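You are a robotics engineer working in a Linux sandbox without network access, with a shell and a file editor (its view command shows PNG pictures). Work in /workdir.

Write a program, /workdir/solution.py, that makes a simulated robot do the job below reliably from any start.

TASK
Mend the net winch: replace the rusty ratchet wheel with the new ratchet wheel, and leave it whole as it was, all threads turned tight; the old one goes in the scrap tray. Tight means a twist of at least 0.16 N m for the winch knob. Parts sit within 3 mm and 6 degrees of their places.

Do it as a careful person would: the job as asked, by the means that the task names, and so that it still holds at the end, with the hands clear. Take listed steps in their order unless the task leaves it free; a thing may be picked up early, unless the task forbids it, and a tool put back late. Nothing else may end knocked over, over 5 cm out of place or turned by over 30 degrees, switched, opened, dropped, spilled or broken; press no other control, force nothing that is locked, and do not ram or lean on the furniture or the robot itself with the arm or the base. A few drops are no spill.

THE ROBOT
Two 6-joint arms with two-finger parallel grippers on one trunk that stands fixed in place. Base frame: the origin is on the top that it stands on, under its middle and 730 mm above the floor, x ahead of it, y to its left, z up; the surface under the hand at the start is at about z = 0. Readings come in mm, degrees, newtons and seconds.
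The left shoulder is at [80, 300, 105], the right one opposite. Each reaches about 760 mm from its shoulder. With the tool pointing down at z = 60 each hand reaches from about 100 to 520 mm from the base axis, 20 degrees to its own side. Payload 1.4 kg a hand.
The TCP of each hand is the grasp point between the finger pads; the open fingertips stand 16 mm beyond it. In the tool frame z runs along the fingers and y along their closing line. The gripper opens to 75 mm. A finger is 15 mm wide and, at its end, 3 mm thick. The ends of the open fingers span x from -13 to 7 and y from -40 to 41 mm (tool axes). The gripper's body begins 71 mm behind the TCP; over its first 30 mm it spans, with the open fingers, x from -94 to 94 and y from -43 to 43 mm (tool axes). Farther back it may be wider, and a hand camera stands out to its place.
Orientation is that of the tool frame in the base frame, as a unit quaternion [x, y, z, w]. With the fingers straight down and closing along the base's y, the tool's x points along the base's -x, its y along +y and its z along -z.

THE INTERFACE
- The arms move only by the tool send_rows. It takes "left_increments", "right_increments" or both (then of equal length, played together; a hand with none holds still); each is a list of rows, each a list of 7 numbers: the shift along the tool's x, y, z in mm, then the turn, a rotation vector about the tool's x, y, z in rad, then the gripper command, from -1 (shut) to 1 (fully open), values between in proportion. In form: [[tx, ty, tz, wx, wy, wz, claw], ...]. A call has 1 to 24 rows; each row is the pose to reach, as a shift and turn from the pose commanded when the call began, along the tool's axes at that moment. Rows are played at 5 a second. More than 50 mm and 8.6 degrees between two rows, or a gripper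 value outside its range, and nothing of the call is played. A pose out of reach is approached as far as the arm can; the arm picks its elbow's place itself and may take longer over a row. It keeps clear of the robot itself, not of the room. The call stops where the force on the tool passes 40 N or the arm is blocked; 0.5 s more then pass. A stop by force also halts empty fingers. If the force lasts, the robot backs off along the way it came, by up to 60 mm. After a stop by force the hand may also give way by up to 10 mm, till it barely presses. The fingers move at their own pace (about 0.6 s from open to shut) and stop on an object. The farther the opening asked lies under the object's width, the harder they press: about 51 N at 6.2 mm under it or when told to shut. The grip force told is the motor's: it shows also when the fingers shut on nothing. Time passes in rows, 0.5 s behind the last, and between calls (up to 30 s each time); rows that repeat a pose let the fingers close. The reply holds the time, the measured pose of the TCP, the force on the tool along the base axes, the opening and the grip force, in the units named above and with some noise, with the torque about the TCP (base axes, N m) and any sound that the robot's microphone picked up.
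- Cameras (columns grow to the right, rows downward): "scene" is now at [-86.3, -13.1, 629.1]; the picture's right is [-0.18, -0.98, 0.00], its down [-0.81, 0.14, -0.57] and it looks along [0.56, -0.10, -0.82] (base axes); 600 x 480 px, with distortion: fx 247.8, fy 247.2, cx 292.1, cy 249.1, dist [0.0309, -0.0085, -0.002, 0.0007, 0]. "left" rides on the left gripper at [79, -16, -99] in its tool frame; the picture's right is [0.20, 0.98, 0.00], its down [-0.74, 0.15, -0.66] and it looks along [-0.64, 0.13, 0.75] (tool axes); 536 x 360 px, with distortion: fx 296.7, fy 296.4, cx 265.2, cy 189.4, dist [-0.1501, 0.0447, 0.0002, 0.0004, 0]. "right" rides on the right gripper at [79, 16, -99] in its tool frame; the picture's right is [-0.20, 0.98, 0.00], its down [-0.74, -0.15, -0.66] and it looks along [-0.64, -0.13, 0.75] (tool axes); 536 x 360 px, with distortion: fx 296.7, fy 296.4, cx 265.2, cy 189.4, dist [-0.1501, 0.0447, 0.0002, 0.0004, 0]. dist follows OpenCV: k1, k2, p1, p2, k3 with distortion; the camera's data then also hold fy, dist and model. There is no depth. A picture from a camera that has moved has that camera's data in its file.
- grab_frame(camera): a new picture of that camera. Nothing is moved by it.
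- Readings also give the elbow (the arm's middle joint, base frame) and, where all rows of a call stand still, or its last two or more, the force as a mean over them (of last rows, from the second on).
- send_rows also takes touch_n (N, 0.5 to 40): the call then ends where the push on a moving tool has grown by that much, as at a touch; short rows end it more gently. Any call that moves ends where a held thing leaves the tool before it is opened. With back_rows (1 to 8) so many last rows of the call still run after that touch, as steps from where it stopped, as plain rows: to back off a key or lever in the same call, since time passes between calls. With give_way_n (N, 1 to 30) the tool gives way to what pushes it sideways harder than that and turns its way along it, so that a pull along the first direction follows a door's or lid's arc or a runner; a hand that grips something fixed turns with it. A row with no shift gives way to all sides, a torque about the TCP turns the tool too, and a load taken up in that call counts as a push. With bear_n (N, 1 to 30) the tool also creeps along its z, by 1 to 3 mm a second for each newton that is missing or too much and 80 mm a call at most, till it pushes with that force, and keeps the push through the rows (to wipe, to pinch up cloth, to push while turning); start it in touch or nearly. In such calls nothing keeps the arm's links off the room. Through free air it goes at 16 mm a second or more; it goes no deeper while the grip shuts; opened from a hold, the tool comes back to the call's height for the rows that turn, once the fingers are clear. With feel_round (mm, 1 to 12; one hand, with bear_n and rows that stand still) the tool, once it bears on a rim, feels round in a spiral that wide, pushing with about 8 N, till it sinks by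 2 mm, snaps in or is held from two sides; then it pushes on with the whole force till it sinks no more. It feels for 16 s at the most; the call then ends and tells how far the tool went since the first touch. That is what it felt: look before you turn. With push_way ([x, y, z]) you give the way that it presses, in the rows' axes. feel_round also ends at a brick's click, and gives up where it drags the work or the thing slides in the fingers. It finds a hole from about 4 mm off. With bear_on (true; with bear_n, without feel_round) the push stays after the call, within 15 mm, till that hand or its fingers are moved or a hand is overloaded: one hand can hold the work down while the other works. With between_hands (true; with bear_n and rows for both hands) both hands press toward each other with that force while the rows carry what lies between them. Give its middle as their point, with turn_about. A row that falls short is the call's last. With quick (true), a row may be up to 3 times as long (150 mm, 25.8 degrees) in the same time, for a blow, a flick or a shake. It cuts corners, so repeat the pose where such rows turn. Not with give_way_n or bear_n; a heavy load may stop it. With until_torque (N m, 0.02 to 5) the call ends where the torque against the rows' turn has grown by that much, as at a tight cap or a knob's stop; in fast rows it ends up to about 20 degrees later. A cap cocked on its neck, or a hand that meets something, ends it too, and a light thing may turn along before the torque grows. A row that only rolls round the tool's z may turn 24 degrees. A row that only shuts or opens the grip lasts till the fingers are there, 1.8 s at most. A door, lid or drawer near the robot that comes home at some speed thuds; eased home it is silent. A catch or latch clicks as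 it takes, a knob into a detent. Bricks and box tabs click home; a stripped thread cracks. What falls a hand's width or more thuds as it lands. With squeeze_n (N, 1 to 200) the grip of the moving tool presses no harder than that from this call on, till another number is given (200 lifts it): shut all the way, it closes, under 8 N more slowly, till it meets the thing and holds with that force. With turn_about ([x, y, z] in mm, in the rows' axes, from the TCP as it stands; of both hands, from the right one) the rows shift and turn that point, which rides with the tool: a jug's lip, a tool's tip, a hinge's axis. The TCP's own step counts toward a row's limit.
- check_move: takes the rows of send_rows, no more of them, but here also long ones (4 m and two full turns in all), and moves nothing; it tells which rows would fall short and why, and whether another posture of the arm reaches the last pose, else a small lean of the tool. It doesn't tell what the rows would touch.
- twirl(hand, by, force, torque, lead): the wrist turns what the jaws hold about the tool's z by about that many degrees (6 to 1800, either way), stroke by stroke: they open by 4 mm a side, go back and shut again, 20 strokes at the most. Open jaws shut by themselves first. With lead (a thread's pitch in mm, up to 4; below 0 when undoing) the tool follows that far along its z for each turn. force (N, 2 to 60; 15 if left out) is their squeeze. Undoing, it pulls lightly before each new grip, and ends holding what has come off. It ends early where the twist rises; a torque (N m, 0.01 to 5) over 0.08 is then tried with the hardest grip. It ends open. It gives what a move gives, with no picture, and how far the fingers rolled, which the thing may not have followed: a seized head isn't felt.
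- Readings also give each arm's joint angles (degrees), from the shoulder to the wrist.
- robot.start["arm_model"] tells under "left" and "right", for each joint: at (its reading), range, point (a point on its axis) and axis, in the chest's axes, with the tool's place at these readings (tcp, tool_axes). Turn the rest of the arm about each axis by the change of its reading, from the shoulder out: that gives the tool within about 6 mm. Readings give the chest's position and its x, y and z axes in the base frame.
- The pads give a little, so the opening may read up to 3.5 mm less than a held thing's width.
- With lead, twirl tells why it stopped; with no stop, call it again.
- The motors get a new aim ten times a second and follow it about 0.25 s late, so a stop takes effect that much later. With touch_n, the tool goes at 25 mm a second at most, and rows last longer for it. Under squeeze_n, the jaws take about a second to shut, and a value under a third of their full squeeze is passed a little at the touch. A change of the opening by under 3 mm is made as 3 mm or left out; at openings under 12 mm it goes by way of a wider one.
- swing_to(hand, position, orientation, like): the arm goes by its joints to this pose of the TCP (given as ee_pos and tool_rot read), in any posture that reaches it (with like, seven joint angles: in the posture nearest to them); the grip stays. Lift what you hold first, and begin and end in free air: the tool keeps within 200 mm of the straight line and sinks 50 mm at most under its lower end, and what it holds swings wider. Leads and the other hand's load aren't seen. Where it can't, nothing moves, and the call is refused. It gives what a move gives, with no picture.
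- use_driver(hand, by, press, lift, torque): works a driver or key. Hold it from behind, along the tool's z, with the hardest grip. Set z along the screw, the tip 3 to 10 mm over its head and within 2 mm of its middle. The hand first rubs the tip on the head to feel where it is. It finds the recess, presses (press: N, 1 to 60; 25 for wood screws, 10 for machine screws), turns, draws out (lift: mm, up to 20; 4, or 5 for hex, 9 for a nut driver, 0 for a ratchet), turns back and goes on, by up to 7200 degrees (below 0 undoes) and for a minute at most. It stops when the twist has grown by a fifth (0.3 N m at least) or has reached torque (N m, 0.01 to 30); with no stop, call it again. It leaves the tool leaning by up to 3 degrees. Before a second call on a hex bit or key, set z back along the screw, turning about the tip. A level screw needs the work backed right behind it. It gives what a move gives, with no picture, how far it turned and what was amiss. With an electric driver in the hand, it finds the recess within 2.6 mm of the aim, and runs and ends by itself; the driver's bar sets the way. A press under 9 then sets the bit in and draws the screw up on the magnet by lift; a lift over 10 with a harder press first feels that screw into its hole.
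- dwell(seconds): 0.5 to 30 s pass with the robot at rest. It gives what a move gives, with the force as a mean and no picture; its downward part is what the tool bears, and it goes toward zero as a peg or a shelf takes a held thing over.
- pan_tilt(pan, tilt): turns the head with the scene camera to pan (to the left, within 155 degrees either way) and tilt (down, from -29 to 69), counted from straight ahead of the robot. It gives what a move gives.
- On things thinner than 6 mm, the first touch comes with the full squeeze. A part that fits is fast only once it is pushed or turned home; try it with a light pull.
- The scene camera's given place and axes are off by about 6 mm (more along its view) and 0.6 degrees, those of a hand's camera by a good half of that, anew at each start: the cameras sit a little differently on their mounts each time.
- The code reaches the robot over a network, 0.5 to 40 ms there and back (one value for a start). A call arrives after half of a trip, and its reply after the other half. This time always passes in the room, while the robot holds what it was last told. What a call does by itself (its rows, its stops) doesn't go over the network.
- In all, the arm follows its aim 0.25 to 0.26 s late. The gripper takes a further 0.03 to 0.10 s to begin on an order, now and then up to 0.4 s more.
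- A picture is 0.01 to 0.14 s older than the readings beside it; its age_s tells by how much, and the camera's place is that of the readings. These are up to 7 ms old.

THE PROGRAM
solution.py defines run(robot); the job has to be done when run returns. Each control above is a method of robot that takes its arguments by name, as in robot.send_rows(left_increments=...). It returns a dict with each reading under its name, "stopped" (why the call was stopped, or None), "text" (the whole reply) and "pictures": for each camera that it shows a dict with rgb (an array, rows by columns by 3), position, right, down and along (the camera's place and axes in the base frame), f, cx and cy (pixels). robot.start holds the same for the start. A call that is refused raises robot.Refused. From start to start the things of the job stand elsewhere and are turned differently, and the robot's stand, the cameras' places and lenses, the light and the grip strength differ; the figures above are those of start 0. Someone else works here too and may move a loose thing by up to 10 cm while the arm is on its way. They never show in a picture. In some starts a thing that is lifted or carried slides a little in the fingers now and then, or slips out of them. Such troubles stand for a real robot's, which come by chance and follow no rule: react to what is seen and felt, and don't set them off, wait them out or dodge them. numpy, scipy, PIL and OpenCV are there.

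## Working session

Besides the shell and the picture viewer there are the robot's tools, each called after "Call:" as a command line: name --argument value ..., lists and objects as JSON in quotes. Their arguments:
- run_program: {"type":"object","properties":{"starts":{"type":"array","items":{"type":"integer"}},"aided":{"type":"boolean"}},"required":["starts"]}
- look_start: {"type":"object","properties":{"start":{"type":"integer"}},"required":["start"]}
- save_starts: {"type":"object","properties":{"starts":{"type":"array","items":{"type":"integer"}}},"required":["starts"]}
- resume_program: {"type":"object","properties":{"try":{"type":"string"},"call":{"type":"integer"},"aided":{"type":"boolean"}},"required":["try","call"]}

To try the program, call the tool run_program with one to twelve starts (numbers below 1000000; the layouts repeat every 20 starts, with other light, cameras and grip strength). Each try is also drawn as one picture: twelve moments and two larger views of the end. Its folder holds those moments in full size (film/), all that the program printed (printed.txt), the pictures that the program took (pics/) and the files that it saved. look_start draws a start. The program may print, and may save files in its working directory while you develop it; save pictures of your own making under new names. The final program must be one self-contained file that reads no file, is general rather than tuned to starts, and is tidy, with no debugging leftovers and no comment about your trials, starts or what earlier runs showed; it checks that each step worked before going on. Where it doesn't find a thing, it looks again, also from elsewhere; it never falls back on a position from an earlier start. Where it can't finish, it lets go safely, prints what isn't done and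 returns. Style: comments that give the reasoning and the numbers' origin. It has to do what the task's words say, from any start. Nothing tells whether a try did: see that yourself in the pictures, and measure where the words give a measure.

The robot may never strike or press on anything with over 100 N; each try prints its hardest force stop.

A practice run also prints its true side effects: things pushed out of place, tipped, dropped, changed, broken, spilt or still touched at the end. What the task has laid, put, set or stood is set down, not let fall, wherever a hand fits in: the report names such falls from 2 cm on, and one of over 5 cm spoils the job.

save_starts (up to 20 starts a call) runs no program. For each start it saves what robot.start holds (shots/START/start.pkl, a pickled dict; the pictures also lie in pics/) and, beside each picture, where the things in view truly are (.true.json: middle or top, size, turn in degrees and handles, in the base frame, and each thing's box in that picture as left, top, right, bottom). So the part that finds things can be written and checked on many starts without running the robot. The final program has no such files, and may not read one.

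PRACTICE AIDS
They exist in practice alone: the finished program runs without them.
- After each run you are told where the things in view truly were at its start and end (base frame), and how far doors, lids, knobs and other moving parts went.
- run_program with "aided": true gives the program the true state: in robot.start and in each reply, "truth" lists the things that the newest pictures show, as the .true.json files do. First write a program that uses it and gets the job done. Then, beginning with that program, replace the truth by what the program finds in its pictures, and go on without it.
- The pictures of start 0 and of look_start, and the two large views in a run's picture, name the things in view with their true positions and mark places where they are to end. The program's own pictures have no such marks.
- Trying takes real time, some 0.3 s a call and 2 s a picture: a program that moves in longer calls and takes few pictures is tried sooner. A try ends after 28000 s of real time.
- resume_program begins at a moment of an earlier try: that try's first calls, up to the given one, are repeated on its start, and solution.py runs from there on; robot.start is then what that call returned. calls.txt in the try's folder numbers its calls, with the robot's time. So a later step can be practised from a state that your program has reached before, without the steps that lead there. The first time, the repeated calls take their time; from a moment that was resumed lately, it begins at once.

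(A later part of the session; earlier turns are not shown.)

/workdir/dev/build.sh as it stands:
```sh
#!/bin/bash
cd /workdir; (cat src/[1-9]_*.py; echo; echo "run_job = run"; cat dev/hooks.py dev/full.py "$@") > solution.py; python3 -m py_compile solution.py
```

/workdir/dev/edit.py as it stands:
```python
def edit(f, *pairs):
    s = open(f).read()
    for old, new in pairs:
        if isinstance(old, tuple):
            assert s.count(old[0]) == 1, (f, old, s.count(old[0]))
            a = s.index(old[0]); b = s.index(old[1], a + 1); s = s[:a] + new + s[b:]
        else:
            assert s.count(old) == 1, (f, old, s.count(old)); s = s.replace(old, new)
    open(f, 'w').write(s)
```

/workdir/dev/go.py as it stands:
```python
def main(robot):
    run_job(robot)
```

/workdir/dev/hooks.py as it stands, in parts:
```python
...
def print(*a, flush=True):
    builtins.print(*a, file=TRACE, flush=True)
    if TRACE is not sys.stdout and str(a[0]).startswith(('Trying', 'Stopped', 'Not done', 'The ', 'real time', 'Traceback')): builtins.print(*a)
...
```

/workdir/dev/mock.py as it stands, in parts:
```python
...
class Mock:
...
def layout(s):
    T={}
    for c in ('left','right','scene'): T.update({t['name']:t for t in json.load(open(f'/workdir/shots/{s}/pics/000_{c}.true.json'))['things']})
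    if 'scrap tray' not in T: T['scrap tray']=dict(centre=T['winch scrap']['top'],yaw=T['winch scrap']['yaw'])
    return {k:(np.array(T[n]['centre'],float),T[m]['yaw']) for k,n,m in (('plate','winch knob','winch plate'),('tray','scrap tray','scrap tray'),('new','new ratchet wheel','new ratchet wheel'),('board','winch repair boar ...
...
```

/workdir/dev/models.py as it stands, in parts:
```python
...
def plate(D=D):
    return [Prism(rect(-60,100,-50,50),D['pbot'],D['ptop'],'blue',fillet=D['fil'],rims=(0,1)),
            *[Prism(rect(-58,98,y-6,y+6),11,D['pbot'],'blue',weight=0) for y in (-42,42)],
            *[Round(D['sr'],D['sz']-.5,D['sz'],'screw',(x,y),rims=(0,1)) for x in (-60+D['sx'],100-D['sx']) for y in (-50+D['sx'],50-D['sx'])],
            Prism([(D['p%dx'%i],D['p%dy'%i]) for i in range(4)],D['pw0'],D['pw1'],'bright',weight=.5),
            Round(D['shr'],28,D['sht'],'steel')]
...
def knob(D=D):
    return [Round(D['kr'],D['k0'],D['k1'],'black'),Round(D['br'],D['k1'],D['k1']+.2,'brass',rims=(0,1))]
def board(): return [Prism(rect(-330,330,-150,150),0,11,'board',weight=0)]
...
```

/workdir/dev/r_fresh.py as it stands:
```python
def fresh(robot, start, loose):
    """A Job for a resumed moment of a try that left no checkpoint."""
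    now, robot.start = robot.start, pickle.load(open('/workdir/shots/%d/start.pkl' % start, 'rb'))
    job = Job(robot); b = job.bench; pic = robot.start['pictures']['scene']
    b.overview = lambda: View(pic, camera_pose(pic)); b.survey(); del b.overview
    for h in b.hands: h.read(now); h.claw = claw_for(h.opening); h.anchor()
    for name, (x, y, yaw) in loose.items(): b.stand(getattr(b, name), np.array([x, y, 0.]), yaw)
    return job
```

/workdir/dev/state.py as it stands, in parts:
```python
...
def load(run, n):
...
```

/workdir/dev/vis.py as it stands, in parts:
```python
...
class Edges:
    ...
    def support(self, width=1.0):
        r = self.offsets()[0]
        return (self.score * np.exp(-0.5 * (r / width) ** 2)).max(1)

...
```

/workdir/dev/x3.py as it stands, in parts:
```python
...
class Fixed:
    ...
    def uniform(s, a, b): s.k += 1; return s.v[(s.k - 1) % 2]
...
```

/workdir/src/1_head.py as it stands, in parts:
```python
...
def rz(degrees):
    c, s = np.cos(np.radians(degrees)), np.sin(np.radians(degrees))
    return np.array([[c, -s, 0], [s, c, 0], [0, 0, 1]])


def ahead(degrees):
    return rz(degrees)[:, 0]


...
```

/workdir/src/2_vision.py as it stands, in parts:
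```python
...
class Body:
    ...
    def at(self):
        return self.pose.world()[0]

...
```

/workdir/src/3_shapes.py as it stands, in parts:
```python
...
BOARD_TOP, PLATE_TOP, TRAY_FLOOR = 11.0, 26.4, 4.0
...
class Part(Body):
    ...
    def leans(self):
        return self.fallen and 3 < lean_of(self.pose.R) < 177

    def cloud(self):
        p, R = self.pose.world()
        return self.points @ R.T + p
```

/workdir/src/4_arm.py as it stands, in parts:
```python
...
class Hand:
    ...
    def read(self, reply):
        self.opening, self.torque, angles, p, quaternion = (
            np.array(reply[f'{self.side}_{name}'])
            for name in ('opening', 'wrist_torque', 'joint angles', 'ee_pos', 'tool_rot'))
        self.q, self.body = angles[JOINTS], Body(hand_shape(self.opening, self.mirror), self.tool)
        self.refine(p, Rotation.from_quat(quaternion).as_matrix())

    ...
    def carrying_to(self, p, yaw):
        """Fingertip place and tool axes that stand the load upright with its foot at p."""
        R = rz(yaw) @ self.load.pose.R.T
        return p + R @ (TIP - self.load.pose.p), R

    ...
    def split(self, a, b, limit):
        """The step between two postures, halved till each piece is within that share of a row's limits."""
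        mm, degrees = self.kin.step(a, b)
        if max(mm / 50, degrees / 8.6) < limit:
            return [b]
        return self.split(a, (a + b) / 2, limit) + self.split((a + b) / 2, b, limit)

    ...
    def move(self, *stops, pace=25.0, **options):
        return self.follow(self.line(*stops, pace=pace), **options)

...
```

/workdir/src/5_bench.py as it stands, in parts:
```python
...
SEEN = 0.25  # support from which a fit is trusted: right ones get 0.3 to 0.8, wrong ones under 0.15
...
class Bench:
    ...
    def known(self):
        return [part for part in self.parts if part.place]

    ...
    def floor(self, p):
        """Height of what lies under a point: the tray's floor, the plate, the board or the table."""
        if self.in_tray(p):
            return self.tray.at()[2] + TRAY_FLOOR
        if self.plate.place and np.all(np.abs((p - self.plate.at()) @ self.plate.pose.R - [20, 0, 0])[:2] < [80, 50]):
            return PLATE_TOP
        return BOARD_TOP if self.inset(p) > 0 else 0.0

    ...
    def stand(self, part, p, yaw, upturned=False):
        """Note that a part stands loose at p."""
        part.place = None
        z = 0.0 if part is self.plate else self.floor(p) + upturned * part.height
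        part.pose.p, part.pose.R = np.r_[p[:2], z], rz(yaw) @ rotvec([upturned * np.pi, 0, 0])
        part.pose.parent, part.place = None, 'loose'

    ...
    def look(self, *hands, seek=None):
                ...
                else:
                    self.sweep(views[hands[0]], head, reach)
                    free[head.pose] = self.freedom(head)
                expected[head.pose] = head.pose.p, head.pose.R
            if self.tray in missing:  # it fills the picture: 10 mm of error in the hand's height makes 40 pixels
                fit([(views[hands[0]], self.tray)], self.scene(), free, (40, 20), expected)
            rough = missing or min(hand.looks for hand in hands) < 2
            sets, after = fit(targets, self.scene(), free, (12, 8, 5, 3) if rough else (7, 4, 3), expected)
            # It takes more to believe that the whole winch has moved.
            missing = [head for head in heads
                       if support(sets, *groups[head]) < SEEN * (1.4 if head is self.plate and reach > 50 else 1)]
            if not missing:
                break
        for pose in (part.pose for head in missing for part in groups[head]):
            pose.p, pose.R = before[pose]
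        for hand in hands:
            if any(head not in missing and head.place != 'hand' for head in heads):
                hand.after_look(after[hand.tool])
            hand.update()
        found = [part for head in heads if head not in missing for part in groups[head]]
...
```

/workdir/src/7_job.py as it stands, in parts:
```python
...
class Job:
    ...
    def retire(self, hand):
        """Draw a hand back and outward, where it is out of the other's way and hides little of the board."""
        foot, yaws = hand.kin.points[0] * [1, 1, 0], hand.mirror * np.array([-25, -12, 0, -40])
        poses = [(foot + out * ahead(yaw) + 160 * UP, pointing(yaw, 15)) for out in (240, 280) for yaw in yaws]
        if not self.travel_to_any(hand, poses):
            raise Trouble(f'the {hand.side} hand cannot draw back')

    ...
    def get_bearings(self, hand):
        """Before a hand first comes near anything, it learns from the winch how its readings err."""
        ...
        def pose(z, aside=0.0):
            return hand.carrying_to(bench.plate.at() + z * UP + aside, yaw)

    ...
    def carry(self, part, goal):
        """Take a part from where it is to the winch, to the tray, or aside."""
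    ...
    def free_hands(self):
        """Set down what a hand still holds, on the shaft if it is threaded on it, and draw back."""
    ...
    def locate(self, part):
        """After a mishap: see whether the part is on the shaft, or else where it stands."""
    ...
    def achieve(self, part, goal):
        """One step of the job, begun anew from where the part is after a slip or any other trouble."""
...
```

```bash
cd /workdir && cat > dev/r_317.py <<'EOF'
def main(robot):
    job = fresh(robot, 317, dict(knob=(230, 60, 0))); b = job.bench; b.knob.fallen = True
    job.free_hands(); job.get_bearings(b.hands[0]); job.locate(b.knob); job.achieve(b.knob, 'aside')
    for h in b.hands: job.retire(h)
EOF
dev/build.sh dev/r_fresh.py dev/r_317.py && sed -n 30,42p runs/030_start317/calls.txt | cut -c1-200
```

```text
30 89.1 s send_rows
31 94.8 s send_rows
32 99.5 s send_rows
33 100.6 s send_rows
34 101.5 s send_rows
35 101.6 s grab_frame
36 102.0 s check_move
37 104.6 s send_rows
38 105.3 s swing_to
39 106.7 s send_rows
40 108.2 s send_rows
41 108.3 s check_move
42 109.7 s send_rows
```

Call:
resume_program --try "030_start317" --call 38 --aided true

```text
start 317: the program ran to its end; ended at 146 s after 30 calls; force stops 0; side effects: none; picture: runs/038_start317/film.png
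truly, at the start (base frame, mm): winch plate middle [326.0, 55.0, 71.0], turned -92.0 degrees; new ratchet wheel middle [214.0, -151.0, 21.0], turned 86.0 degrees; strap drum middle [327.0, 75.0, 77.0], turned -92.0 degrees; winch crank middle [325.0, 40.0, 117.0], turned -92.0 degrees; winch knob middle [327.0, 75.0, 122.0], turned -92.0 degrees; rusty ratchet wheel middle [327.0, 75.0, 45.0], turned -92.0 degrees; winch scrap top [286.0, 235.0, 15.0], turned -93.0 degrees; scrap tray middle [286.0, 235.0, 25.0], turned -93.0 degrees; blue lead middle [383.0, 520.0, 3.0]; blue plug middle [213.0, 504.0, 7.0], turned 90.0 degrees; yellow lead middle [383.0, 580.0, 3.0]; winch repair board middle [325.0, -12.0, 5.0], turned -93.0 degrees; blue plug middle [213.0, 536.0, 7.0], turned 90.0 degrees; winch leaflet middle [629.0, -46.0, 133.0], turned -88.0 degrees; yellow plug middle [213.0, 564.0, 7.0], turned 90.0 degrees; red lead middle [383.0, 640.0, 3.0]
truly, at the end (base frame, mm): winch plate middle [326.0, 55.0, 71.0], turned -92.0 degrees; new ratchet wheel middle [214.0, -151.0, 21.0], turned 86.0 degrees; strap drum middle [327.0, 75.0, 77.0], turned -92.0 degrees; winch crank middle [325.0, 40.0, 117.0], turned -92.0 degrees; winch knob middle [209.0, 55.0, 18.0], turned 110.0 degrees; rusty ratchet wheel middle [327.0, 75.0, 45.0], turned -92.0 degrees; winch scrap top [286.0, 235.0, 15.0], turned -93.0 degrees; blue plug middle [213.0, 504.0, 7.0], turned 90.0 degrees; blue lead middle [383.0, 520.0, 3.0]; scrap tray middle [286.0, 235.0, 25.0], turned -93.0 degrees; yellow lead middle [383.0, 580.0, 3.0]; red lead middle [383.0, 640.0, 3.0]; winch repair board middle [325.0, -12.0, 5.0], turned -93.0 degrees
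real time 42 s, cpu 12 s, calls 30
```

```bash
cd /workdir && cut -c1-200 runs/038_start317/trace.txt | grep -v "retire\|get_bear" | tail -62
```

```text
[  0   0s]  SPOT True winch (323.0 73.9 0.0)/-91.3/0.0 T-est (3.5 1.1 -0.0)/-1/0
[  0   0s]  SPOT True scrap (280.4 233.7 11.0)/87.9/0.0 T-est (5.6 1.3 0.0)/-1/0
[  0   0s]  SPOT True new w (211.7 -153.7 11.0)/18.7/0.0 T-est (2.3 2.7 -0.4)/-23/0
[  2 110s]  free_hands
[  2 110s]   let_go left
[  3 112s]    . release l tip (211.3 59.9 35.0) aim-q (0.0 0.0 0.0 0.0 0.0 0.0) F (0 -0 -0) T (-0.01 0.04 0.00) o 74.9 
[  4 113s]    . move l tip (206.3 71.9 92.2) aim-q (-0.4 -0.7 -1.0 0.7 -0.1 -0.7) F (-0 0 -2) T (-0.04 -0.02 0.05) o 74.9 
[  4 113s]   let_go right
[  5 114s]    . release r tip (276.6 -402.0 162.1) aim-q (0.0 0.0 0.0 0.0 0.0 0.0) F (-0 0 -0) T (0.03 0.01 -0.02) o 74.9 
[  6 116s]    . move r tip (265.4 -396.8 204.0) aim-q (0.1 0.6 -1.0 0.8 0.1 0.0) F (-3 2 -4) T (-0.03 -0.07 0.00) o 74.9 
[  6 116s]   watch left (323.0 73.9 0.0) 150
[  6 116s]    travel left (209.3 171.7 150.0) .
[  8 118s]     . travel l tip (208.7 171.9 153.6) aim-q (-0.3 0.0 0.9 0.5 0.7 0.7) F (1 -2 2) T (-0.07 -0.07 -0.06) o 74.9 
[  9 118s]   LOOK l d(-6.6 -6.3 5.2) r(-1.3 -1.9 2.2) winch:0.57 rusty:0.46 drum:0.73 crank:0.48 cpu 0.6
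[  9 118s]           winch (323.0 73.9 0.0)/-91.4/0.0 T-est (3.5 1.1 -0.0)/-1/0
[  9 118s]  locate knob
[  9 118s]   watcher (230.0 60.0 11.0) 90
[  9 118s]     travel right (277.4 -401.2 160.0) .
[ 11 119s]      . travel r tip (277.1 -401.0 159.2) aim-q (-0.0 0.2 0.8 -1.0 -0.5 0.1) F (1 0 2) T (0.01 0.04 -0.01) o 74.9 
[ 11 119s]    watch left (230.0 60.0 11.0) 90
[ 11 119s]     travel left (178.0 133.4 150.0) .
[ 13 121s]      . travel l tip (176.2 136.2 146.5) aim-q (0.2 0.4 -1.1 0.1 -0.9 -0.7) F (-1 2 -4) T (0.02 -0.03 0.03) o 74.9 
[ 14 121s]   LOOK l d(1.4 1.6 -0.7) r(0.3 -0.1 0.5) winch:0.55 rusty:0.49 drum:0.78 crank:0.48 knob:0.87 cpu 1.3
[ 14 121s]           winch (322.7 73.5 0.0)/-91.6/0.0 T-est (3.8 1.5 -0.0)/-0/0
[ 14 121s]           knob (219.2 74.9 11.0)/0.1/0.0 T-est (4.8 2.1 -0.0)/55/0
CHECKPOINT 014_achieve call 14
[ 14 121s]  achieve knob aside
[ 14 121s]   carry knob aside
[ 14 121s]    take knob aside
[ 14 121s]     approach knob aside
[ 14 121s]      reach_for knob aside
[ 14 121s]       travel left (222.2 81.5 56.0) . [[(221.4 79.6 46.2),.],[(220.5 77.7 36.4),.],[(219.6 75.8 26.6),.]]
[ 16 125s]        . travel l tip (221.8 81.4 55.5) aim-q (0.2 0.7 -1.1 -0.7 -0.6 -0.9) F (-3 4 -1) T (0.09 -0.03 0.03) o 74.9 
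[ 17 125s]      LOOK l d(-1.8 0.9 -1.8) r(0.4 0.2 0.2) winch:0.67 rusty:0.50 drum:0.70 crank:0.46 knob:0.68 cpu 2.4
[ 17 125s]              winch (322.7 73.4 -0.0)/-91.7/0.0 T-est (3.9 1.5 -0.0)/-0/0
[ 17 125s]              knob (219.3 75.3 11.1)/0.5/0.0 T-est (4.7 1.7 -0.1)/55/0
[ 18 128s]     . move l tip (220.3 79.3 36.7) aim-q (0.4 0.5 0.9 -1.2 -0.5 0.5) F (0 1 2) T (0.11 -0.01 -0.04) o 74.9 
[ 19 128s]     LOOK l d(-0.1 -0.7 -0.4) r(-0.2 0.1 -0.2) winch:0.76 rusty:0.45 drum:0.67 crank:0.44 knob:0.64 cpu 2.6
[ 19 128s]             winch (322.7 73.5 -0.0)/-91.5/0.0 T-est (3.8 1.5 -0.0)/-0/0
[ 19 128s]             knob (219.3 74.9 11.0)/0.3/0.0 T-est (4.7 2.1 0.0)/55/0
[ 20 132s]     . move l tip (219.3 73.5 17.8) aim-q (0.3 0.8 0.8 -1.0 0.5 0.3) F (1 0 2) T (0.00 0.08 0.00) o 74.9 
[ 21 133s]     . shut l tip (219.6 73.3 17.8) aim-q (0.3 0.8 0.8 -0.8 0.5 0.3) F (0 1 2) T (0.03 0.00 -0.01) o 34.3 
[ 22 135s]    . move l tip (220.1 72.0 40.3) aim-q (0.1 -0.9 -1.1 0.8 0.5 -0.7) F (0 0 -2) T (-0.08 -0.01 0.03) o 34.3 knob (220.6 73.2 33.5)/0.0/0.1 T-est (3.4 1.8 -1.5)/55/0
CHECKPOINT 022_set_down call 22
[ 22 135s]    set_down Grip(left knob off -115 tilt 12) aside
[ 22 135s]     bring_over Grip(left knob off -115 tilt 12) [(207.0 51.2 11.0),(206.2 31.3 11.0),(207.8 71.2 11.0)] 20
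[ 22 135s]      travel left (207.7 50.1 37.8) . onward=[[(207.7 50.1 17.8),.]]
[ 24 138s]       . travel l tip (208.5 48.1 38.9) aim-q (0.1 0.7 -1.0 -0.5 0.5 0.6) F (-3 5 -0) T (0.01 0.06 -0.03) o 34.3 knob (207.9 49.2 32.1)/55.1/0.6 T-est (3.2 2.8 -1.1)/54/1
[ 24 138s]     lower left (207.0 51.2 11.0) 55.4
[ 25 140s]      . move l tip (207.5 52.4 17.8) aim-q (-0.2 1.5 1.7 -2.8 0.4 0.3) F (0 -1 9) T (0.09 -0.09 0.00) o 34.3 knob (206.8 53.5 11.0)/55.8/0.3 T-est (2.2 2.5 -0.0)/54/1
[ 25 140s]     let_go left
[ 26 141s]      . release l tip (207.3 52.3 18.3) aim-q (-0.0 0.0 0.0 -0.2 0.1 -0.1) F (-0 -1 -0) T (0.00 -0.01 0.02) o 74.9 
[ 27 142s]      . move l tip (202.4 61.5 75.4) aim-q (-0.3 -1.1 -0.9 0.9 0.0 -0.6) F (-1 -0 -2) T (-0.08 -0.03 0.07) o 74.9 
[ 28 142s]     LOOK l d(-0.7 -1.8 -1.3) r(-0.3 0.1 -0.2) winch:0.62 rusty:0.50 drum:0.63 crank:0.47 knob:0.69 cpu 0.2
[ 28 142s]             winch (322.7 73.9 0.0)/-91.4/0.0 T-est (3.8 1.1 -0.0)/-1/0
[ 28 142s]             knob (204.9 53.4 11.0)/55.8/0.0 T-est (4.1 1.6 0.0)/54/0
[ 28 142s]   travel left (277.4 401.6 160.0) .
[ 30 146s]    . travel l tip (276.5 404.4 161.1) aim-q (-0.1 -0.9 -0.6 0.6 -0.1 0.0) F (2 0 -2) T (0.05 -0.08 0.00) o 74.9 
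real time 42 s, cpu 12 s, calls 30
```

```bash
cd /workdir && cat dev/t_lean.py dev/r_lean.py dev/mc.py dev/mc_layout.py dev/mc_lean.py
```

```text
exec(open('/workdir/dev/state.py').read())
say = lambda *a: builtins.print(*a)
ims = []
def snap(tag, view, sets): ims.append(draw(view, sets, 1, crop=False))
for run, ns in (('024_start61', (90, 96, 102, 107, 110, 113, 118, 121)), ('024_start77', (77, 83, 84))):
    for n in ns:
        bench, hands, seek = load(run, n); seek.fallen = True
        builtins.print(run, n); bench.look(*hands, seek=seek)
tile(ims, 3, '/workdir/pics/m.png')
def main(robot):
    job, _ = resume(CK)
    job.free_hands(); job.locate(job.bench.old); job.achieve(job.bench.old, 'tray')
    for h in job.bench.hands: job.retire(h)
exec(open('/workdir/dev/mock.py').read().split("if __name__")[0])
rng=np.random.default_rng(int(sys.argv[1]))
for victim in sys.argv[2:]:
    print(victim, sum(dry(s,layout(s),victim=victim,rng=rng) for s in range(20)), 'of 20')
exec(open('/workdir/dev/mock.py').read().split("if __name__")[0])
seed=int(sys.argv[1]); good=0; n=0
for rep in range(int(sys.argv[2])):
  for s in range(20):
    if len(sys.argv)>3 and (rep,s)!=tuple(map(int,sys.argv[3:5])): continue
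    rng=np.random.default_rng([seed,rep,s])
    L=layout(s)
    p,y=L['plate']; p=p+np.r_[rng.uniform(-20,20),rng.uniform(-20,5),0]; p[0]=np.clip(p[0],226,385); L['plate']=(p,np.clip(y+rng.uniform(-15,15),-145,-35))
    p,y=L['new']; L['new']=(p+np.r_[rng.uniform(-5,30),rng.uniform(-30,10),0],rng.uniform(-180,180))
    import io,contextlib
    buf=io.StringIO()
    with contextlib.redirect_stdout(buf): ok=dry(s,L)
    t=buf.getvalue(); worst=float(t.split('cpu')[1].split('(')[1].split(',')[0]); n+=1; good+=ok
    if not ok or 'Trying' in t or worst<0 or len(sys.argv)>3: print('rep',rep,{k:(v[0][:2].round().astype(int).tolist(), round(v[1])) for k,v in L.items()},'\n',t,flush=True)
print(good,'of',n)
# how often the planner has a grip for a wheel that leans on the tray's rim or the plate's edge
exec(open('/workdir/dev/mock.py').read().split("if __name__")[0])
rng = np.random.default_rng(1); tally = {}
for s in range(20):
    st = pickle.load(open(f'/workdir/shots/{s}/start.pkl', 'rb')); rb = Mock(st); job = rb.job = Job(rb); B = job.bench; L = layout(s)
    B.board.pose.p, B.board.pose.R = L['board'][0] * [1, 1, 0], rz(L['board'][1] + 90)
    for k in ('plate', 'tray', 'new'): B.stand(getattr(B, k), *L[k])
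    to = heading(B.tray.at() - B.plate.at())
    for kind in ('rim', 'inside', 'plate', 'on plate', 'tray floor'):
        for _ in range(6):
            w = B.old; w.place = None
            if kind in ('rim', 'inside'):
                n = B.tray.yaw() + wrap(to + 180 - B.tray.yaw() + 45) // 90 * 90
                d = rng.uniform(8, 28); lean = np.degrees(np.arctan2(26, d + 36)); side = 1 if kind == 'rim' else -1
                p = B.tray.at() * [1, 1, 0] + (62 + side * d) * ahead(n) + rng.uniform(-20, 20) * ahead(n + 90); down = n if side > 0 else n + 180
                z = 11 if side > 0 else 15
            elif kind == 'plate':
                n = B.plate.yaw() + rng.choice([90, 180, 270]); d = rng.uniform(5, 30); lean = np.degrees(np.arctan2(15, d + 38))
                p = B.plate.at() + ((60 if wrap(n - B.plate.yaw()) == -180 else 50) + d) * ahead(n) + rng.uniform(-40, 40) * ahead(n + 90); down, z = n, 11
            elif kind == 'on plate':
                n = B.plate.yaw() + rng.uniform(90, 270); p = B.plate.at() + 47 * ahead(n); lean, down, z = 0, 0, 26.4
            else:
                p = B.tray.at() * [1, 1, 0] + np.r_[rng.uniform(-18, 18, 2), 0]; lean, down, z = 0, 0, 15
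            B.stand(w, p, rng.uniform(0, 90)); w.fallen = True
            w.pose.p[2] = z + 40 * np.sin(np.radians(lean)); w.pose.R = rotvec(np.radians(lean) * ahead(down + 90)) @ w.pose.R
            ok = next(job.planner.grips(w, 'tray'), None) or next(job.planner.grips(w, 'aside'), None)
            tally.setdefault(kind, []).append(ok is not None)
for k, v in tally.items(): print(k, sum(v), 'of', len(v))
```

```bash
cd /workdir && (python3 dev/mc.py 11 new drum knob tray > /tmp/mc1.txt 2>&1; python3 dev/mc_layout.py 11 3 > /tmp/mc2.txt 2>&1) > /dev/null 2>&1 &
cd /workdir && timeout 550 python3 dev/t_lean.py 2>&1 | cut -c1-170
```

```text
024_start61 90
LOOK l d(0.0 -0.0 0.3) r(0.0 -0.1 -0.0) rusty:0.55 cpu 10.1
        rusty (267.0 36.0 26.6)/-64.1/25.0 T-est (2.0 -4.6 -0.0)/0/24
024_start61 96
LOOK l d(-1.4 -0.7 0.5) r(-0.2 0.1 -0.1) winch:0.63 rusty:0.53 cpu 9.2
        winch (280.3 -115.2 0.0)/-103.6/0.0 T-est (5.5 -0.4 -0.0)/-0/0
        rusty (264.4 32.8 27.7)/21.1/24.6 T-est (4.6 -1.5 -1.1)/5/24
024_start61 102
LOOK l d(-0.4 -0.2 0.4) r(0.0 -0.1 -0.0) winch:0.65 rusty:0.52 cpu 8.4
        winch (280.3 -115.2 0.0)/-103.7/0.0 T-est (5.4 -0.4 -0.0)/-0/0
        rusty (264.6 32.5 27.4)/21.2/24.5 T-est (4.4 -1.1 -0.9)/5/24
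024_start61 107
LOOK r d(0.4 0.2 0.3) r(-0.0 -0.0 0.1) rusty:0.26 cpu 9.1
        rusty (424.7 -282.4 57.8)/3.8/147.3 T-est (-155.8 303.8 -13.0)/22/24
024_start61 110
LOOK r d(0.4 0.5 0.8) r(0.1 -0.1 -0.1) winch:0.60 ~rusty:0.01 cpu 15.7
        winch (280.3 -115.1 0.0)/-103.6/0.0 T-est (5.4 -0.4 -0.0)/-0/0
        rusty (216.6 -125.9 11.0)/13.8/0.0 T-est (52.4 152.9 14.6)/12/24
024_start61 113
LOOK r d(-1.2 1.1 -0.2) r(0.0 0.2 0.3) winch:0.60 ~rusty:0.00 cpu 13.7
        winch (280.9 -115.6 0.0)/-103.9/0.0 T-est (4.9 -0.0 -0.0)/-0/0
        rusty (356.6 -126.7 11.0)/13.8/0.0 T-est (-87.6 153.7 14.6)/12/24
024_start61 118
LOOK l d(-0.1 -0.2 0.4) r(0.0 -0.1 0.0) ~rusty:0.01 cpu 15.7
        rusty (217.8 94.1 15.0)/13.8/0.0 T-est (51.2 -67.1 10.6)/12/24
024_start61 121
LOOK l d(-0.8 -0.8 1.1) r(-0.1 -0.2 -0.3) winch:0.57 ~rusty:0.00 cpu 13.8
        winch (280.9 -115.5 0.0)/-103.8/0.0 T-est (4.8 -0.1 -0.0)/-0/0
        rusty (357.8 93.3 11.0)/13.8/0.0 T-est (-88.8 -66.3 14.6)/12/24
024_start77 77
LOOK l d(-0.2 -1.7 0.9) r(-0.5 -0.3 -0.2) winch:0.48 ~rusty:0.00 cpu 16.6
        winch (341.9 70.9 -0.0)/-91.0/0.0 T-est (-15.5 4.1 -0.0)/-1/0
        rusty (307.9 202.6 15.0)/-100.1/0.0 T-est (-53.9 -61.6 5.6)/2/15
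024_start77 83
LOOK l d(-1.4 0.5 -0.4) r(-0.0 0.2 0.1) winch:0.50 rusty:0.48 cpu 8.7
        winch (342.0 70.9 -0.0)/-91.0/0.0 T-est (-15.6 4.1 -0.0)/-1/0
        rusty (271.1 135.6 21.9)/-6.3/15.8 T-est (-14.4 4.6 -0.9)/-2/15
024_start77 84
LOOK l d(0.3 0.1 0.3) r(-0.0 -0.1 0.1) winch:0.50 rusty:0.49 cpu 8.5
        winch (342.0 70.9 -0.0)/-91.1/0.0 T-est (-15.6 4.1 -0.0)/-1/0
        rusty (269.9 136.6 23.1)/-6.3/15.2 T-est (-13.3 3.6 -2.1)/-2/15
```

View /workdir/pics/m.png

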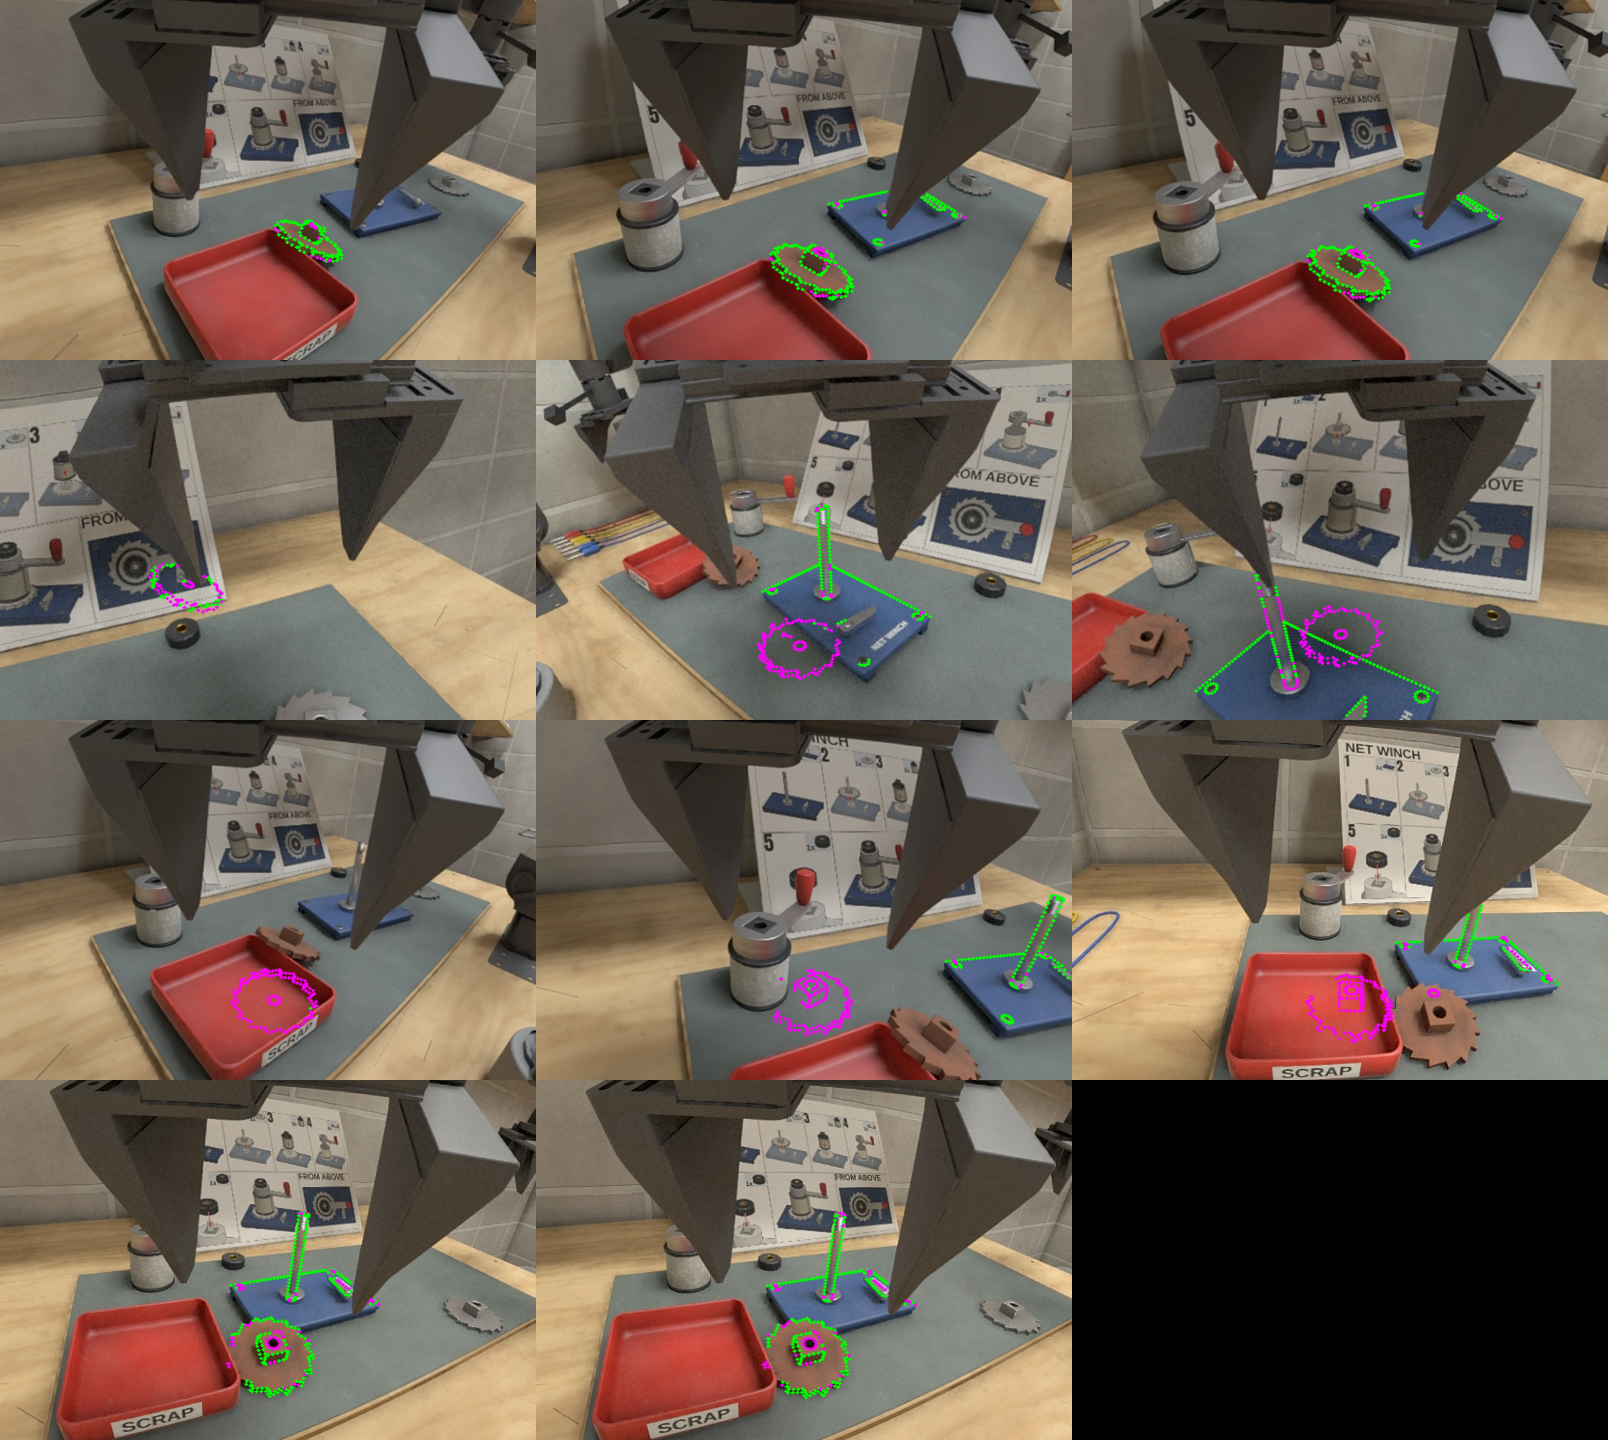

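```bash
cd /workdir && python3 - <<'EOF'
exec(open('dev/edit.py').read())
edit('src/5_bench.py',
("""            # It takes more to believe that the whole winch has moved.
            missing = [head for head in heads
                       if support(sets, *groups[head]) < SEEN * (1.4 if head is self.plate and reach > 50 else 1)]
""","""            # It takes more to believe that a part leans, or that the whole winch has moved.
            unlikely = [head for head in heads if head.leans() or head is self.plate and reach > 50]
            missing = [head for head in heads if support(sets, *groups[head]) < SEEN * (1.4 if head in unlikely else 1)]
"""))
EOF
cat > dev/mc_up.py <<'EOF'
# whole step for a wheel that lies upturned somewhere
exec(open('/workdir/dev/mock.py').read().split("if __name__")[0])
import io, contextlib
rng = np.random.default_rng(0); N = OK = 0
for s in map(int, sys.argv[1:]):
    st = pickle.load(open(f'/workdir/shots/{s}/start.pkl', 'rb')); L = layout(s)
    for trial in range(3):
        rb = Mock(st); job = rb.job = Job(rb); B = job.bench; part = rb.part = B.old
        B.board.pose.p, B.board.pose.R = L['board'][0] * [1, 1, 0], rz(L['board'][1] + 90)
        for k in ('plate', 'tray', 'new'): B.stand(getattr(B, k), *L[k])
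        rest = np.vstack([b.cloud() for b in B.known()]); shaft = B.plate.at()
        while True:
            p = shaft + rng.uniform(60, 160) * ahead(rng.uniform(0, 360))
            if B.floor(p) == BOARD_TOP and cdist([p[:2]], rest[:, :2]).min() > 32: break
        B.stand(part, p, rng.uniform(0, 90), True); part.fallen = True
        def look(*hands, seek=None):
            for h in hands: h.looks += 1
            return set(B.known())
        B.look = B.look_at_turns = look; B.on_shaft = lambda hand, part: part.place == 'winch'
        def low(hand, p, yaw): hand.move(hand.carrying_to(p, yaw), pace=7, free=False); return p[2]
        job.lower = low; out = io.StringIO(); N += 1; t0 = time.time()
        try:
            with contextlib.redirect_stdout(out): job.carry(part, 'tray')
            OK += 1; res = 'ok'
        except Trouble as e: res = 'FAIL %s' % e
        print(s, (p - shaft).round(), p.round(), res, rb.worst, '%.0fs' % (time.time() - t0), flush=True)
print(OK, 'of', N)
EOF
timeout 570 python3 dev/mc_up.py 0 1 2 3 4 5 6 7 8 9 10 11 12 13 14 15 16 17 18 19
```

```text
0 [121. -74.   0.] [ 411. -120.    0.] ok (-22.0, 11, 'right', 'rusty wheel', '<modul>carry>take>turn_o>hinge>') 1s
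0 [  62. -141.    0.] [ 352. -187.    0.] ok (-22.0, 11, 'right', 'rusty wheel', '<modul>carry>take>turn_o>hinge>') 1s
0 [143.  31.   0.] [433. -15.   0.] ok (-23.0, 12, 'left', 'rusty wheel', 'carry>take>turn_o>move>follow>') 1s
1 [-35. 109.   0.] [250.  -7.   0.] ok (-21.9, 11, 'left', 'rusty wheel', '<modul>carry>take>turn_o>hinge>') 1s
1 [-90.  81.   0.] [195. -35.   0.] ok (-22.0, 11, 'left', 'rusty wheel', '<modul>carry>take>turn_o>hinge>') 1s
1 [ -62. -145.    0.] [ 223. -261.    0.] ok (-22.1, 11, 'left', 'rusty wheel', '<modul>carry>take>turn_o>hinge>') 3s
2 [-99.  83.   0.] [240. 139.   0.] ok (-22.0, 11, 'left', 'rusty wheel', '<modul>carry>take>turn_o>hinge>') 1s
2 [-130.  -21.    0.] [209.  35.   0.] ok (-22.0, 11, 'left', 'rusty wheel', '<modul>carry>take>turn_o>hinge>') 1s
2 [-51. 105.   0.] [288. 161.   0.] ok (-22.0, 11, 'left', 'rusty wheel', '<modul>carry>take>turn_o>hinge>') 1s
3 [106.  62.   0.] [427. 114.   0.] ok (-22.0, 11, 'left', 'rusty wheel', '<modul>carry>take>turn_o>hinge>') 1s
3 [138.  53.   0.] [459. 105.   0.] ok (-22.2, 11, 'left', 'rusty wheel', '<modul>carry>take>turn_o>hinge>') 1s
3 [-75. -70.   0.] [246. -18.   0.] ok (-22.2, 11, 'left', 'rusty wheel', '<modul>carry>take>turn_o>hinge>') 1s
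4 [150. -31.   0.] [456.  44.   0.] ok (-22.0, 11, 'left', 'rusty wheel', '<modul>carry>take>turn_o>hinge>') 1s
4 [145. -17.   0.] [451.  58.   0.] ok (-22.0, 11, 'left', 'rusty wheel', '<modul>carry>take>turn_o>hinge>') 1s
4 [  65. -134.    0.] [371. -59.   0.] ok (-22.1, 11, 'left', 'rusty wheel', '<modul>carry>take>turn_o>hinge>') 1s
5 [148.  39.   0.] [431.  42.   0.] ok (-22.6, 12, 'left', 'rusty wheel', 'carry>take>turn_o>move>follow>') 1s
5 [120.  22.   0.] [403.  25.   0.] ok (-22.6, 12, 'left', 'rusty wheel', 'carry>take>turn_o>move>follow>') 1s
5 [59. 58.  0.] [342.  61.   0.] ok (-22.0, 10, 'left', 'rusty wheel', '<modul>carry>take>turn_o>hinge>') 1s
6 [-112.  -40.    0.] [241. -36.   0.] ok (-22.0, 11, 'left', 'rusty wheel', '<modul>carry>take>turn_o>hinge>') 1s
6 [-28. 113.   0.] [325. 117.   0.] ok (-22.1, 11, 'left', 'rusty wheel', '<modul>carry>take>turn_o>hinge>') 1s
6 [ -99. -101.    0.] [254. -97.   0.] ok (-22.0, 12, 'left', 'rusty wheel', '<modul>carry>take>turn_o>hinge>') 1s
7 [-92. -31.   0.] [186.  18.   0.] ok (-22.1, 12, 'left', 'rusty wheel', '<modul>carry>take>turn_o>hinge>') 1s
7 [ 88. 115.   0.] [366. 164.   0.] ok (-22.0, 11, 'left', 'rusty wheel', '<modul>carry>take>turn_o>hinge>') 1s
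7 [146.  40.   0.] [424.  89.   0.] ok (-22.0, 10, 'left', 'rusty wheel', '<modul>carry>take>turn_o>hinge>') 1s
8 [ 49. -89.   0.] [ 426. -100.    0.] ok (-22.1, 11, 'right', 'rusty wheel', '<modul>carry>take>turn_o>hinge>') 1s
8 [  25. -156.    0.] [ 402. -167.    0.] ok (-22.0, 11, 'right', 'rusty wheel', '<modul>carry>take>turn_o>hinge>') 1s
8 [ 57. -66.   0.] [434. -77.   0.] ok (-22.0, 11, 'right', 'rusty wheel', '<modul>carry>take>turn_o>hinge>') 1s
9 [139. -70.   0.] [ 389. -139.    0.] ok (-22.0, 11, 'right', 'rusty wheel', '<modul>carry>take>turn_o>hinge>') 1s
9 [ 84. -53.   0.] [ 334. -122.    0.] ok (-22.1, 10, 'right', 'rusty wheel', '<modul>carry>take>turn_o>hinge>') 1s
9 [117.   5.   0.] [367. -64.   0.] ok (-22.0, 11, 'left', 'rusty wheel', '<modul>carry>take>turn_o>hinge>') 1s
10 [140.  69.   0.] [428.  91.   0.] ok (-22.8, 12, 'left', 'rusty wheel', 'carry>take>turn_o>move>follow>') 1s
10 [113.  69.   0.] [401.  91.   0.] ok (-21.9, 10, 'left', 'rusty wheel', '<modul>carry>take>turn_o>hinge>') 1s
10 [  15. -151.    0.] [ 303. -129.    0.] ok (-22.8, 12, 'left', 'rusty wheel', 'carry>take>turn_o>move>follow>') 1s
11 [-123.    3.    0.] [204.  12.   0.] ok (-21.9, 11, 'left', 'rusty wheel', '<modul>carry>take>turn_o>hinge>') 1s
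11 [-53. 116.   0.] [274. 125.   0.] ok (-21.9, 11, 'left', 'rusty wheel', '<modul>carry>take>turn_o>hinge>') 1s
11 [-106.   -5.    0.] [221.   4.   0.] ok (-21.9, 11, 'left', 'rusty wheel', '<modul>carry>take>turn_o>hinge>') 1s
12 [109.  -8.   0.] [335. -16.   0.] ok (-23.4, 12, 'left', 'rusty wheel', 'carry>take>turn_o>move>follow>') 1s
12 [  49. -148.    0.] [ 275. -156.    0.] ok (-22.0, 11, 'right', 'rusty wheel', '<modul>carry>take>turn_o>hinge>') 1s
12 [108. -65.   0.] [334. -73.   0.] ok (-22.0, 11, 'right', 'rusty wheel', '<modul>carry>take>turn_o>hinge>') 1s
13 [-138.   13.    0.] [200.  85.   0.] ok (-22.2, 11, 'left', 'rusty wheel', '<modul>carry>take>turn_o>hinge>') 1s
13 [126.  77.   0.] [464. 149.   0.] ok (-22.2, 11, 'left', 'rusty wheel', '<modul>carry>take>turn_o>hinge>') 1s
13 [  42. -132.    0.] [380. -60.   0.] ok (-22.1, 11, 'left', 'rusty wheel', '<modul>carry>take>turn_o>hinge>') 1s
14 [87. 74.  0.] [385. -53.   0.] ok (-24.0, 12, 'left', 'rusty wheel', 'carry>take>turn_o>move>follow>') 1s
14 [ 93. 111.   0.] [391. -16.   0.] ok (-22.1, 10, 'right', 'rusty wheel', '<modul>carry>take>turn_o>hinge>') 1s
14 [141. -16.   0.] [ 439. -143.    0.] ok (-22.1, 10, 'right', 'rusty wheel', '<modul>carry>take>turn_o>hinge>') 1s
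15 [102. -13.   0.] [ 424. -146.    0.] ok (-24.1, 11, 'left', 'rusty wheel', 'carry>take>turn_o>move>follow>') 1s
15 [ -44. -140.    0.] [ 278. -273.    0.] ok (-22.1, 11, 'right', 'rusty wheel', '<modul>carry>take>turn_o>hinge>') 1s
15 [-123.  -59.    0.] [ 199. -192.    0.] ok (-24.2, 12, 'left', 'rusty wheel', 'carry>take>turn_o>move>follow>') 1s
16 [-97.  47.   0.] [194.  42.   0.] ok (-23.9, 12, 'left', 'rusty wheel', 'carry>take>turn_o>move>follow>') 1s
16 [85. 83.  0.] [376.  78.   0.] ok (-22.1, 12, 'left', 'rusty wheel', 'carry>take>turn_o>move>follow>') 1s
16 [129.  77.   0.] [420.  72.   0.] ok (-22.1, 12, 'left', 'rusty wheel', 'carry>take>turn_o>move>follow>') 1s
17 [ 87. -32.   0.] [414.  43.   0.] ok (-22.0, 11, 'left', 'rusty wheel', '<modul>carry>take>turn_o>hinge>') 1s
17 [110.  17.   0.] [437.  92.   0.] ok (-22.1, 11, 'left', 'rusty wheel', '<modul>carry>take>turn_o>hinge>') 1s
17 [  36. -144.    0.] [363. -69.   0.] ok (-22.1, 11, 'left', 'rusty wheel', '<modul>carry>take>turn_o>hinge>') 1s
18 [ 88. 124.   0.] [473. 161.   0.] ok (-22.1, 11, 'left', 'rusty wheel', '<modul>carry>take>turn_o>hinge>') 2s
18 [85. 98.  0.] [470. 135.   0.] ok (-22.0, 11, 'left', 'rusty wheel', '<modul>carry>take>turn_o>hinge>') 2s
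18 [-122.  -72.    0.] [263. -35.   0.] ok (-22.2, 11, 'left', 'rusty wheel', '<modul>carry>take>turn_o>hinge>') 1s
19 [ -84. -106.    0.] [ 297. -129.    0.] ok (-22.1, 11, 'left', 'rusty wheel', '<modul>carry>take>turn_o>hinge>') 1s
19 [-100.   50.    0.] [281.  27.   0.] ok (-22.2, 11, 'left', 'rusty wheel', '<modul>carry>take>turn_o>hinge>') 2s
19 [-110.   90.    0.] [271.  67.   0.] ok (-22.2, 11, 'left', 'rusty wheel', '<modul>carry>take>turn_o>hinge>') 2s
60 of 60
```

```bash
cd /workdir && grep -H "slipped\|Trying" runs/0[12][0-9]_*/printed.txt runs/030_*/printed.txt | grep -v "!!" | cut -c1-160 | sort | uniq -c | head -60; cat /tmp/mc1.txt /tmp/mc2.txt; ls runs | cut -d_ -f1 | uniq -c | tr '\n' ' '
```

```text
      1 runs/017_start1/printed.txt:Trying again: the left hand cannot reach [ 288. -121.  165.]
      1 runs/017_start2/printed.txt:Trying again: the knob is not to be seen on the shaft
      1 runs/018_start10/printed.txt:Trying again: no hand can take the new wheel where it is
      1 runs/018_start11/printed.txt:Trying again: no hand can take the knob where it is
      1 runs/018_start15/printed.txt:Trying again: the drum has slipped from the left hand
      1 runs/018_start15/printed.txt:Trying again: the rusty wheel does not stand where it was put
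      1 runs/018_start18/printed.txt:Trying again: the knob is not between the fingers
      2 runs/018_start19/printed.txt:Trying again: no hand can take the new wheel where it is
      3 runs/021_start10/printed.txt:Trying again: the drum sits askew
      5 runs/021_start14/printed.txt:Trying again: the drum and the shaft are not both to be seen
      1 runs/021_start14/printed.txt:Trying again: the new wheel and the shaft are not both to be seen
      1 runs/021_start20/printed.txt:Trying again: the drum has slipped from the left hand
      1 runs/021_start31/printed.txt:Stopped: the drum has slipped from the left hand
      5 runs/021_start31/printed.txt:Trying again: the drum sits askew
      5 runs/021_start35/printed.txt:Trying again: the new wheel and the shaft are not both to be seen
      1 runs/022_start31/printed.txt:Trying again: the fingers do not get hold of the drum
      1 runs/022_start44/printed.txt:Trying again: the drum has slipped from the left hand
      1 runs/022_start46/printed.txt:Trying again: the drum has slipped from the left hand
      1 runs/024_start61/printed.txt:Trying again: the rusty wheel has slipped from the left hand
      1 runs/024_start72/printed.txt:Trying again: the drum has slipped from the left hand
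      6 runs/024_start77/printed.txt:Trying again: no hand can take the rusty wheel where it is
      1 runs/024_start77/printed.txt:Trying again: the rusty wheel has slipped from the left hand
      1 runs/024_start79/printed.txt:Trying again: the new wheel has slipped from the right hand
      1 runs/027_start101/printed.txt:Trying again: the knob has slipped from the right hand
      7 runs/027_start109/printed.txt:Trying again: no hand can take the knob where it is
      1 runs/028_start207/printed.txt:Trying again: the drum has slipped from the left hand
      6 runs/030_start316/printed.txt:Trying again: the rusty wheel cannot be approached
      1 runs/030_start316/printed.txt:Trying again: the rusty wheel has slipped from the left hand
      1 runs/030_start317/printed.txt:Trying again: the knob has slipped from the left hand
      1 runs/030_start317/printed.txt:Trying again: the left hand cannot reach [ 358. -138.   42.]
new 20 of 20
4 drum ok 293s 136 calls 49 pics cpu 5 (-9.5, 82, 'left', 'drum', 'achiev>c>carry>move>follow>') 
     | knob>a L t12 [214 -11] 99s | drum>a L t36 [432 153] 14s | rust>t L t27  15s eyes85 | new >w R t27  33s MOVED [451.  94.] yaw -22 eyes116 | drum>w L t36  33s eyes99 | knob>w L t12  97s
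5 drum ok 283s 117 calls 49 pics cpu 5 (-5.4, 72, 'left', 'drum', 'achiev>c>carry>move>follow>') 
     | knob>a L t12 [413 102] 92s | drum>a L t36 [410 243] 15s | rust>t L t27  16s eyes106 | new >w R t27  33s MOVED [440. 159.] yaw 3 eyes115 | drum>w L t36  33s eyes87 | knob>w L t12  92s
2 drum ok 283s 117 calls 49 pics cpu 14 (-7.5, 72, 'left', 'drum', 'work>c>carry>move>follow>') 
     | knob>a L t12 [217  39] 91s | drum>a L t36 [437 199] 14s | rust>t L t27  17s eyes68 | new >w R t27  32s MOVED [466. 269.] yaw -39 eyes131 | drum>w L t36  34s eyes93 | knob>w L t12  92s
5 drum ok 285s 117 calls 49 pics cpu 14 (-5.3, 72, 'left', 'drum', 'work>c>carry>move>follow>') 
     | knob>a L t12 [413  82] 92s | drum>a L t36 [411 182] 14s | rust>t L t27  15s eyes126 | new >w R t27  34s MOVED [439. 243.] yaw -7 eyes91 | drum>w L t36  33s eyes107 | knob>w L t12  94s
6 drum ok 291s 124 calls 52 pics cpu 14 (-20.9, 76, 'left', 'drum', 'work>c>carry>move>follow>') 
     | knob>a L t18 [218   1] 99s | drum>a L t36 [438 141] 14s | rust>t L t27  15s eyes84 | new >w R t27  31s MOVED [468.  88.] yaw -23 eyes117 | drum>w L t36  33s eyes91 | knob>w L t18  96s
11 drum ok 292s 121 calls 51 pics cpu 13 (-5.5, 74, 'left', 'drum', 'work>c>carry>move>follow>') 
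     | knob>a L t18 [457  10] 96s | drum>a L t36 [445 131] 15s | rust>t L t27  16s eyes130 | new >w R t27  34s MOVED [473.  77.] yaw -48 eyes123 | drum>w L t36  33s eyes97 | knob>w L t18  96s
drum 20 of 20
      1 002       1 003       1 004       1 005       1 006       1 007       1 008       1 009       1 010       1 011       1 012       1 013       1 014       1 015       1 016       4 017      12 018       1 019       1 020      12 021      12 022       1 023      12 024       1 025       1 026      12 027      12 028       1 029      12 030       2 031       1 033       1 034       1 035       1 036       1 037       1 038 
```

```bash
cd /workdir && awk 'length > 120 {print FILENAME": "FNR}' src/*.py; dev/build.sh dev/go.py && echo built
```

```text
built
```

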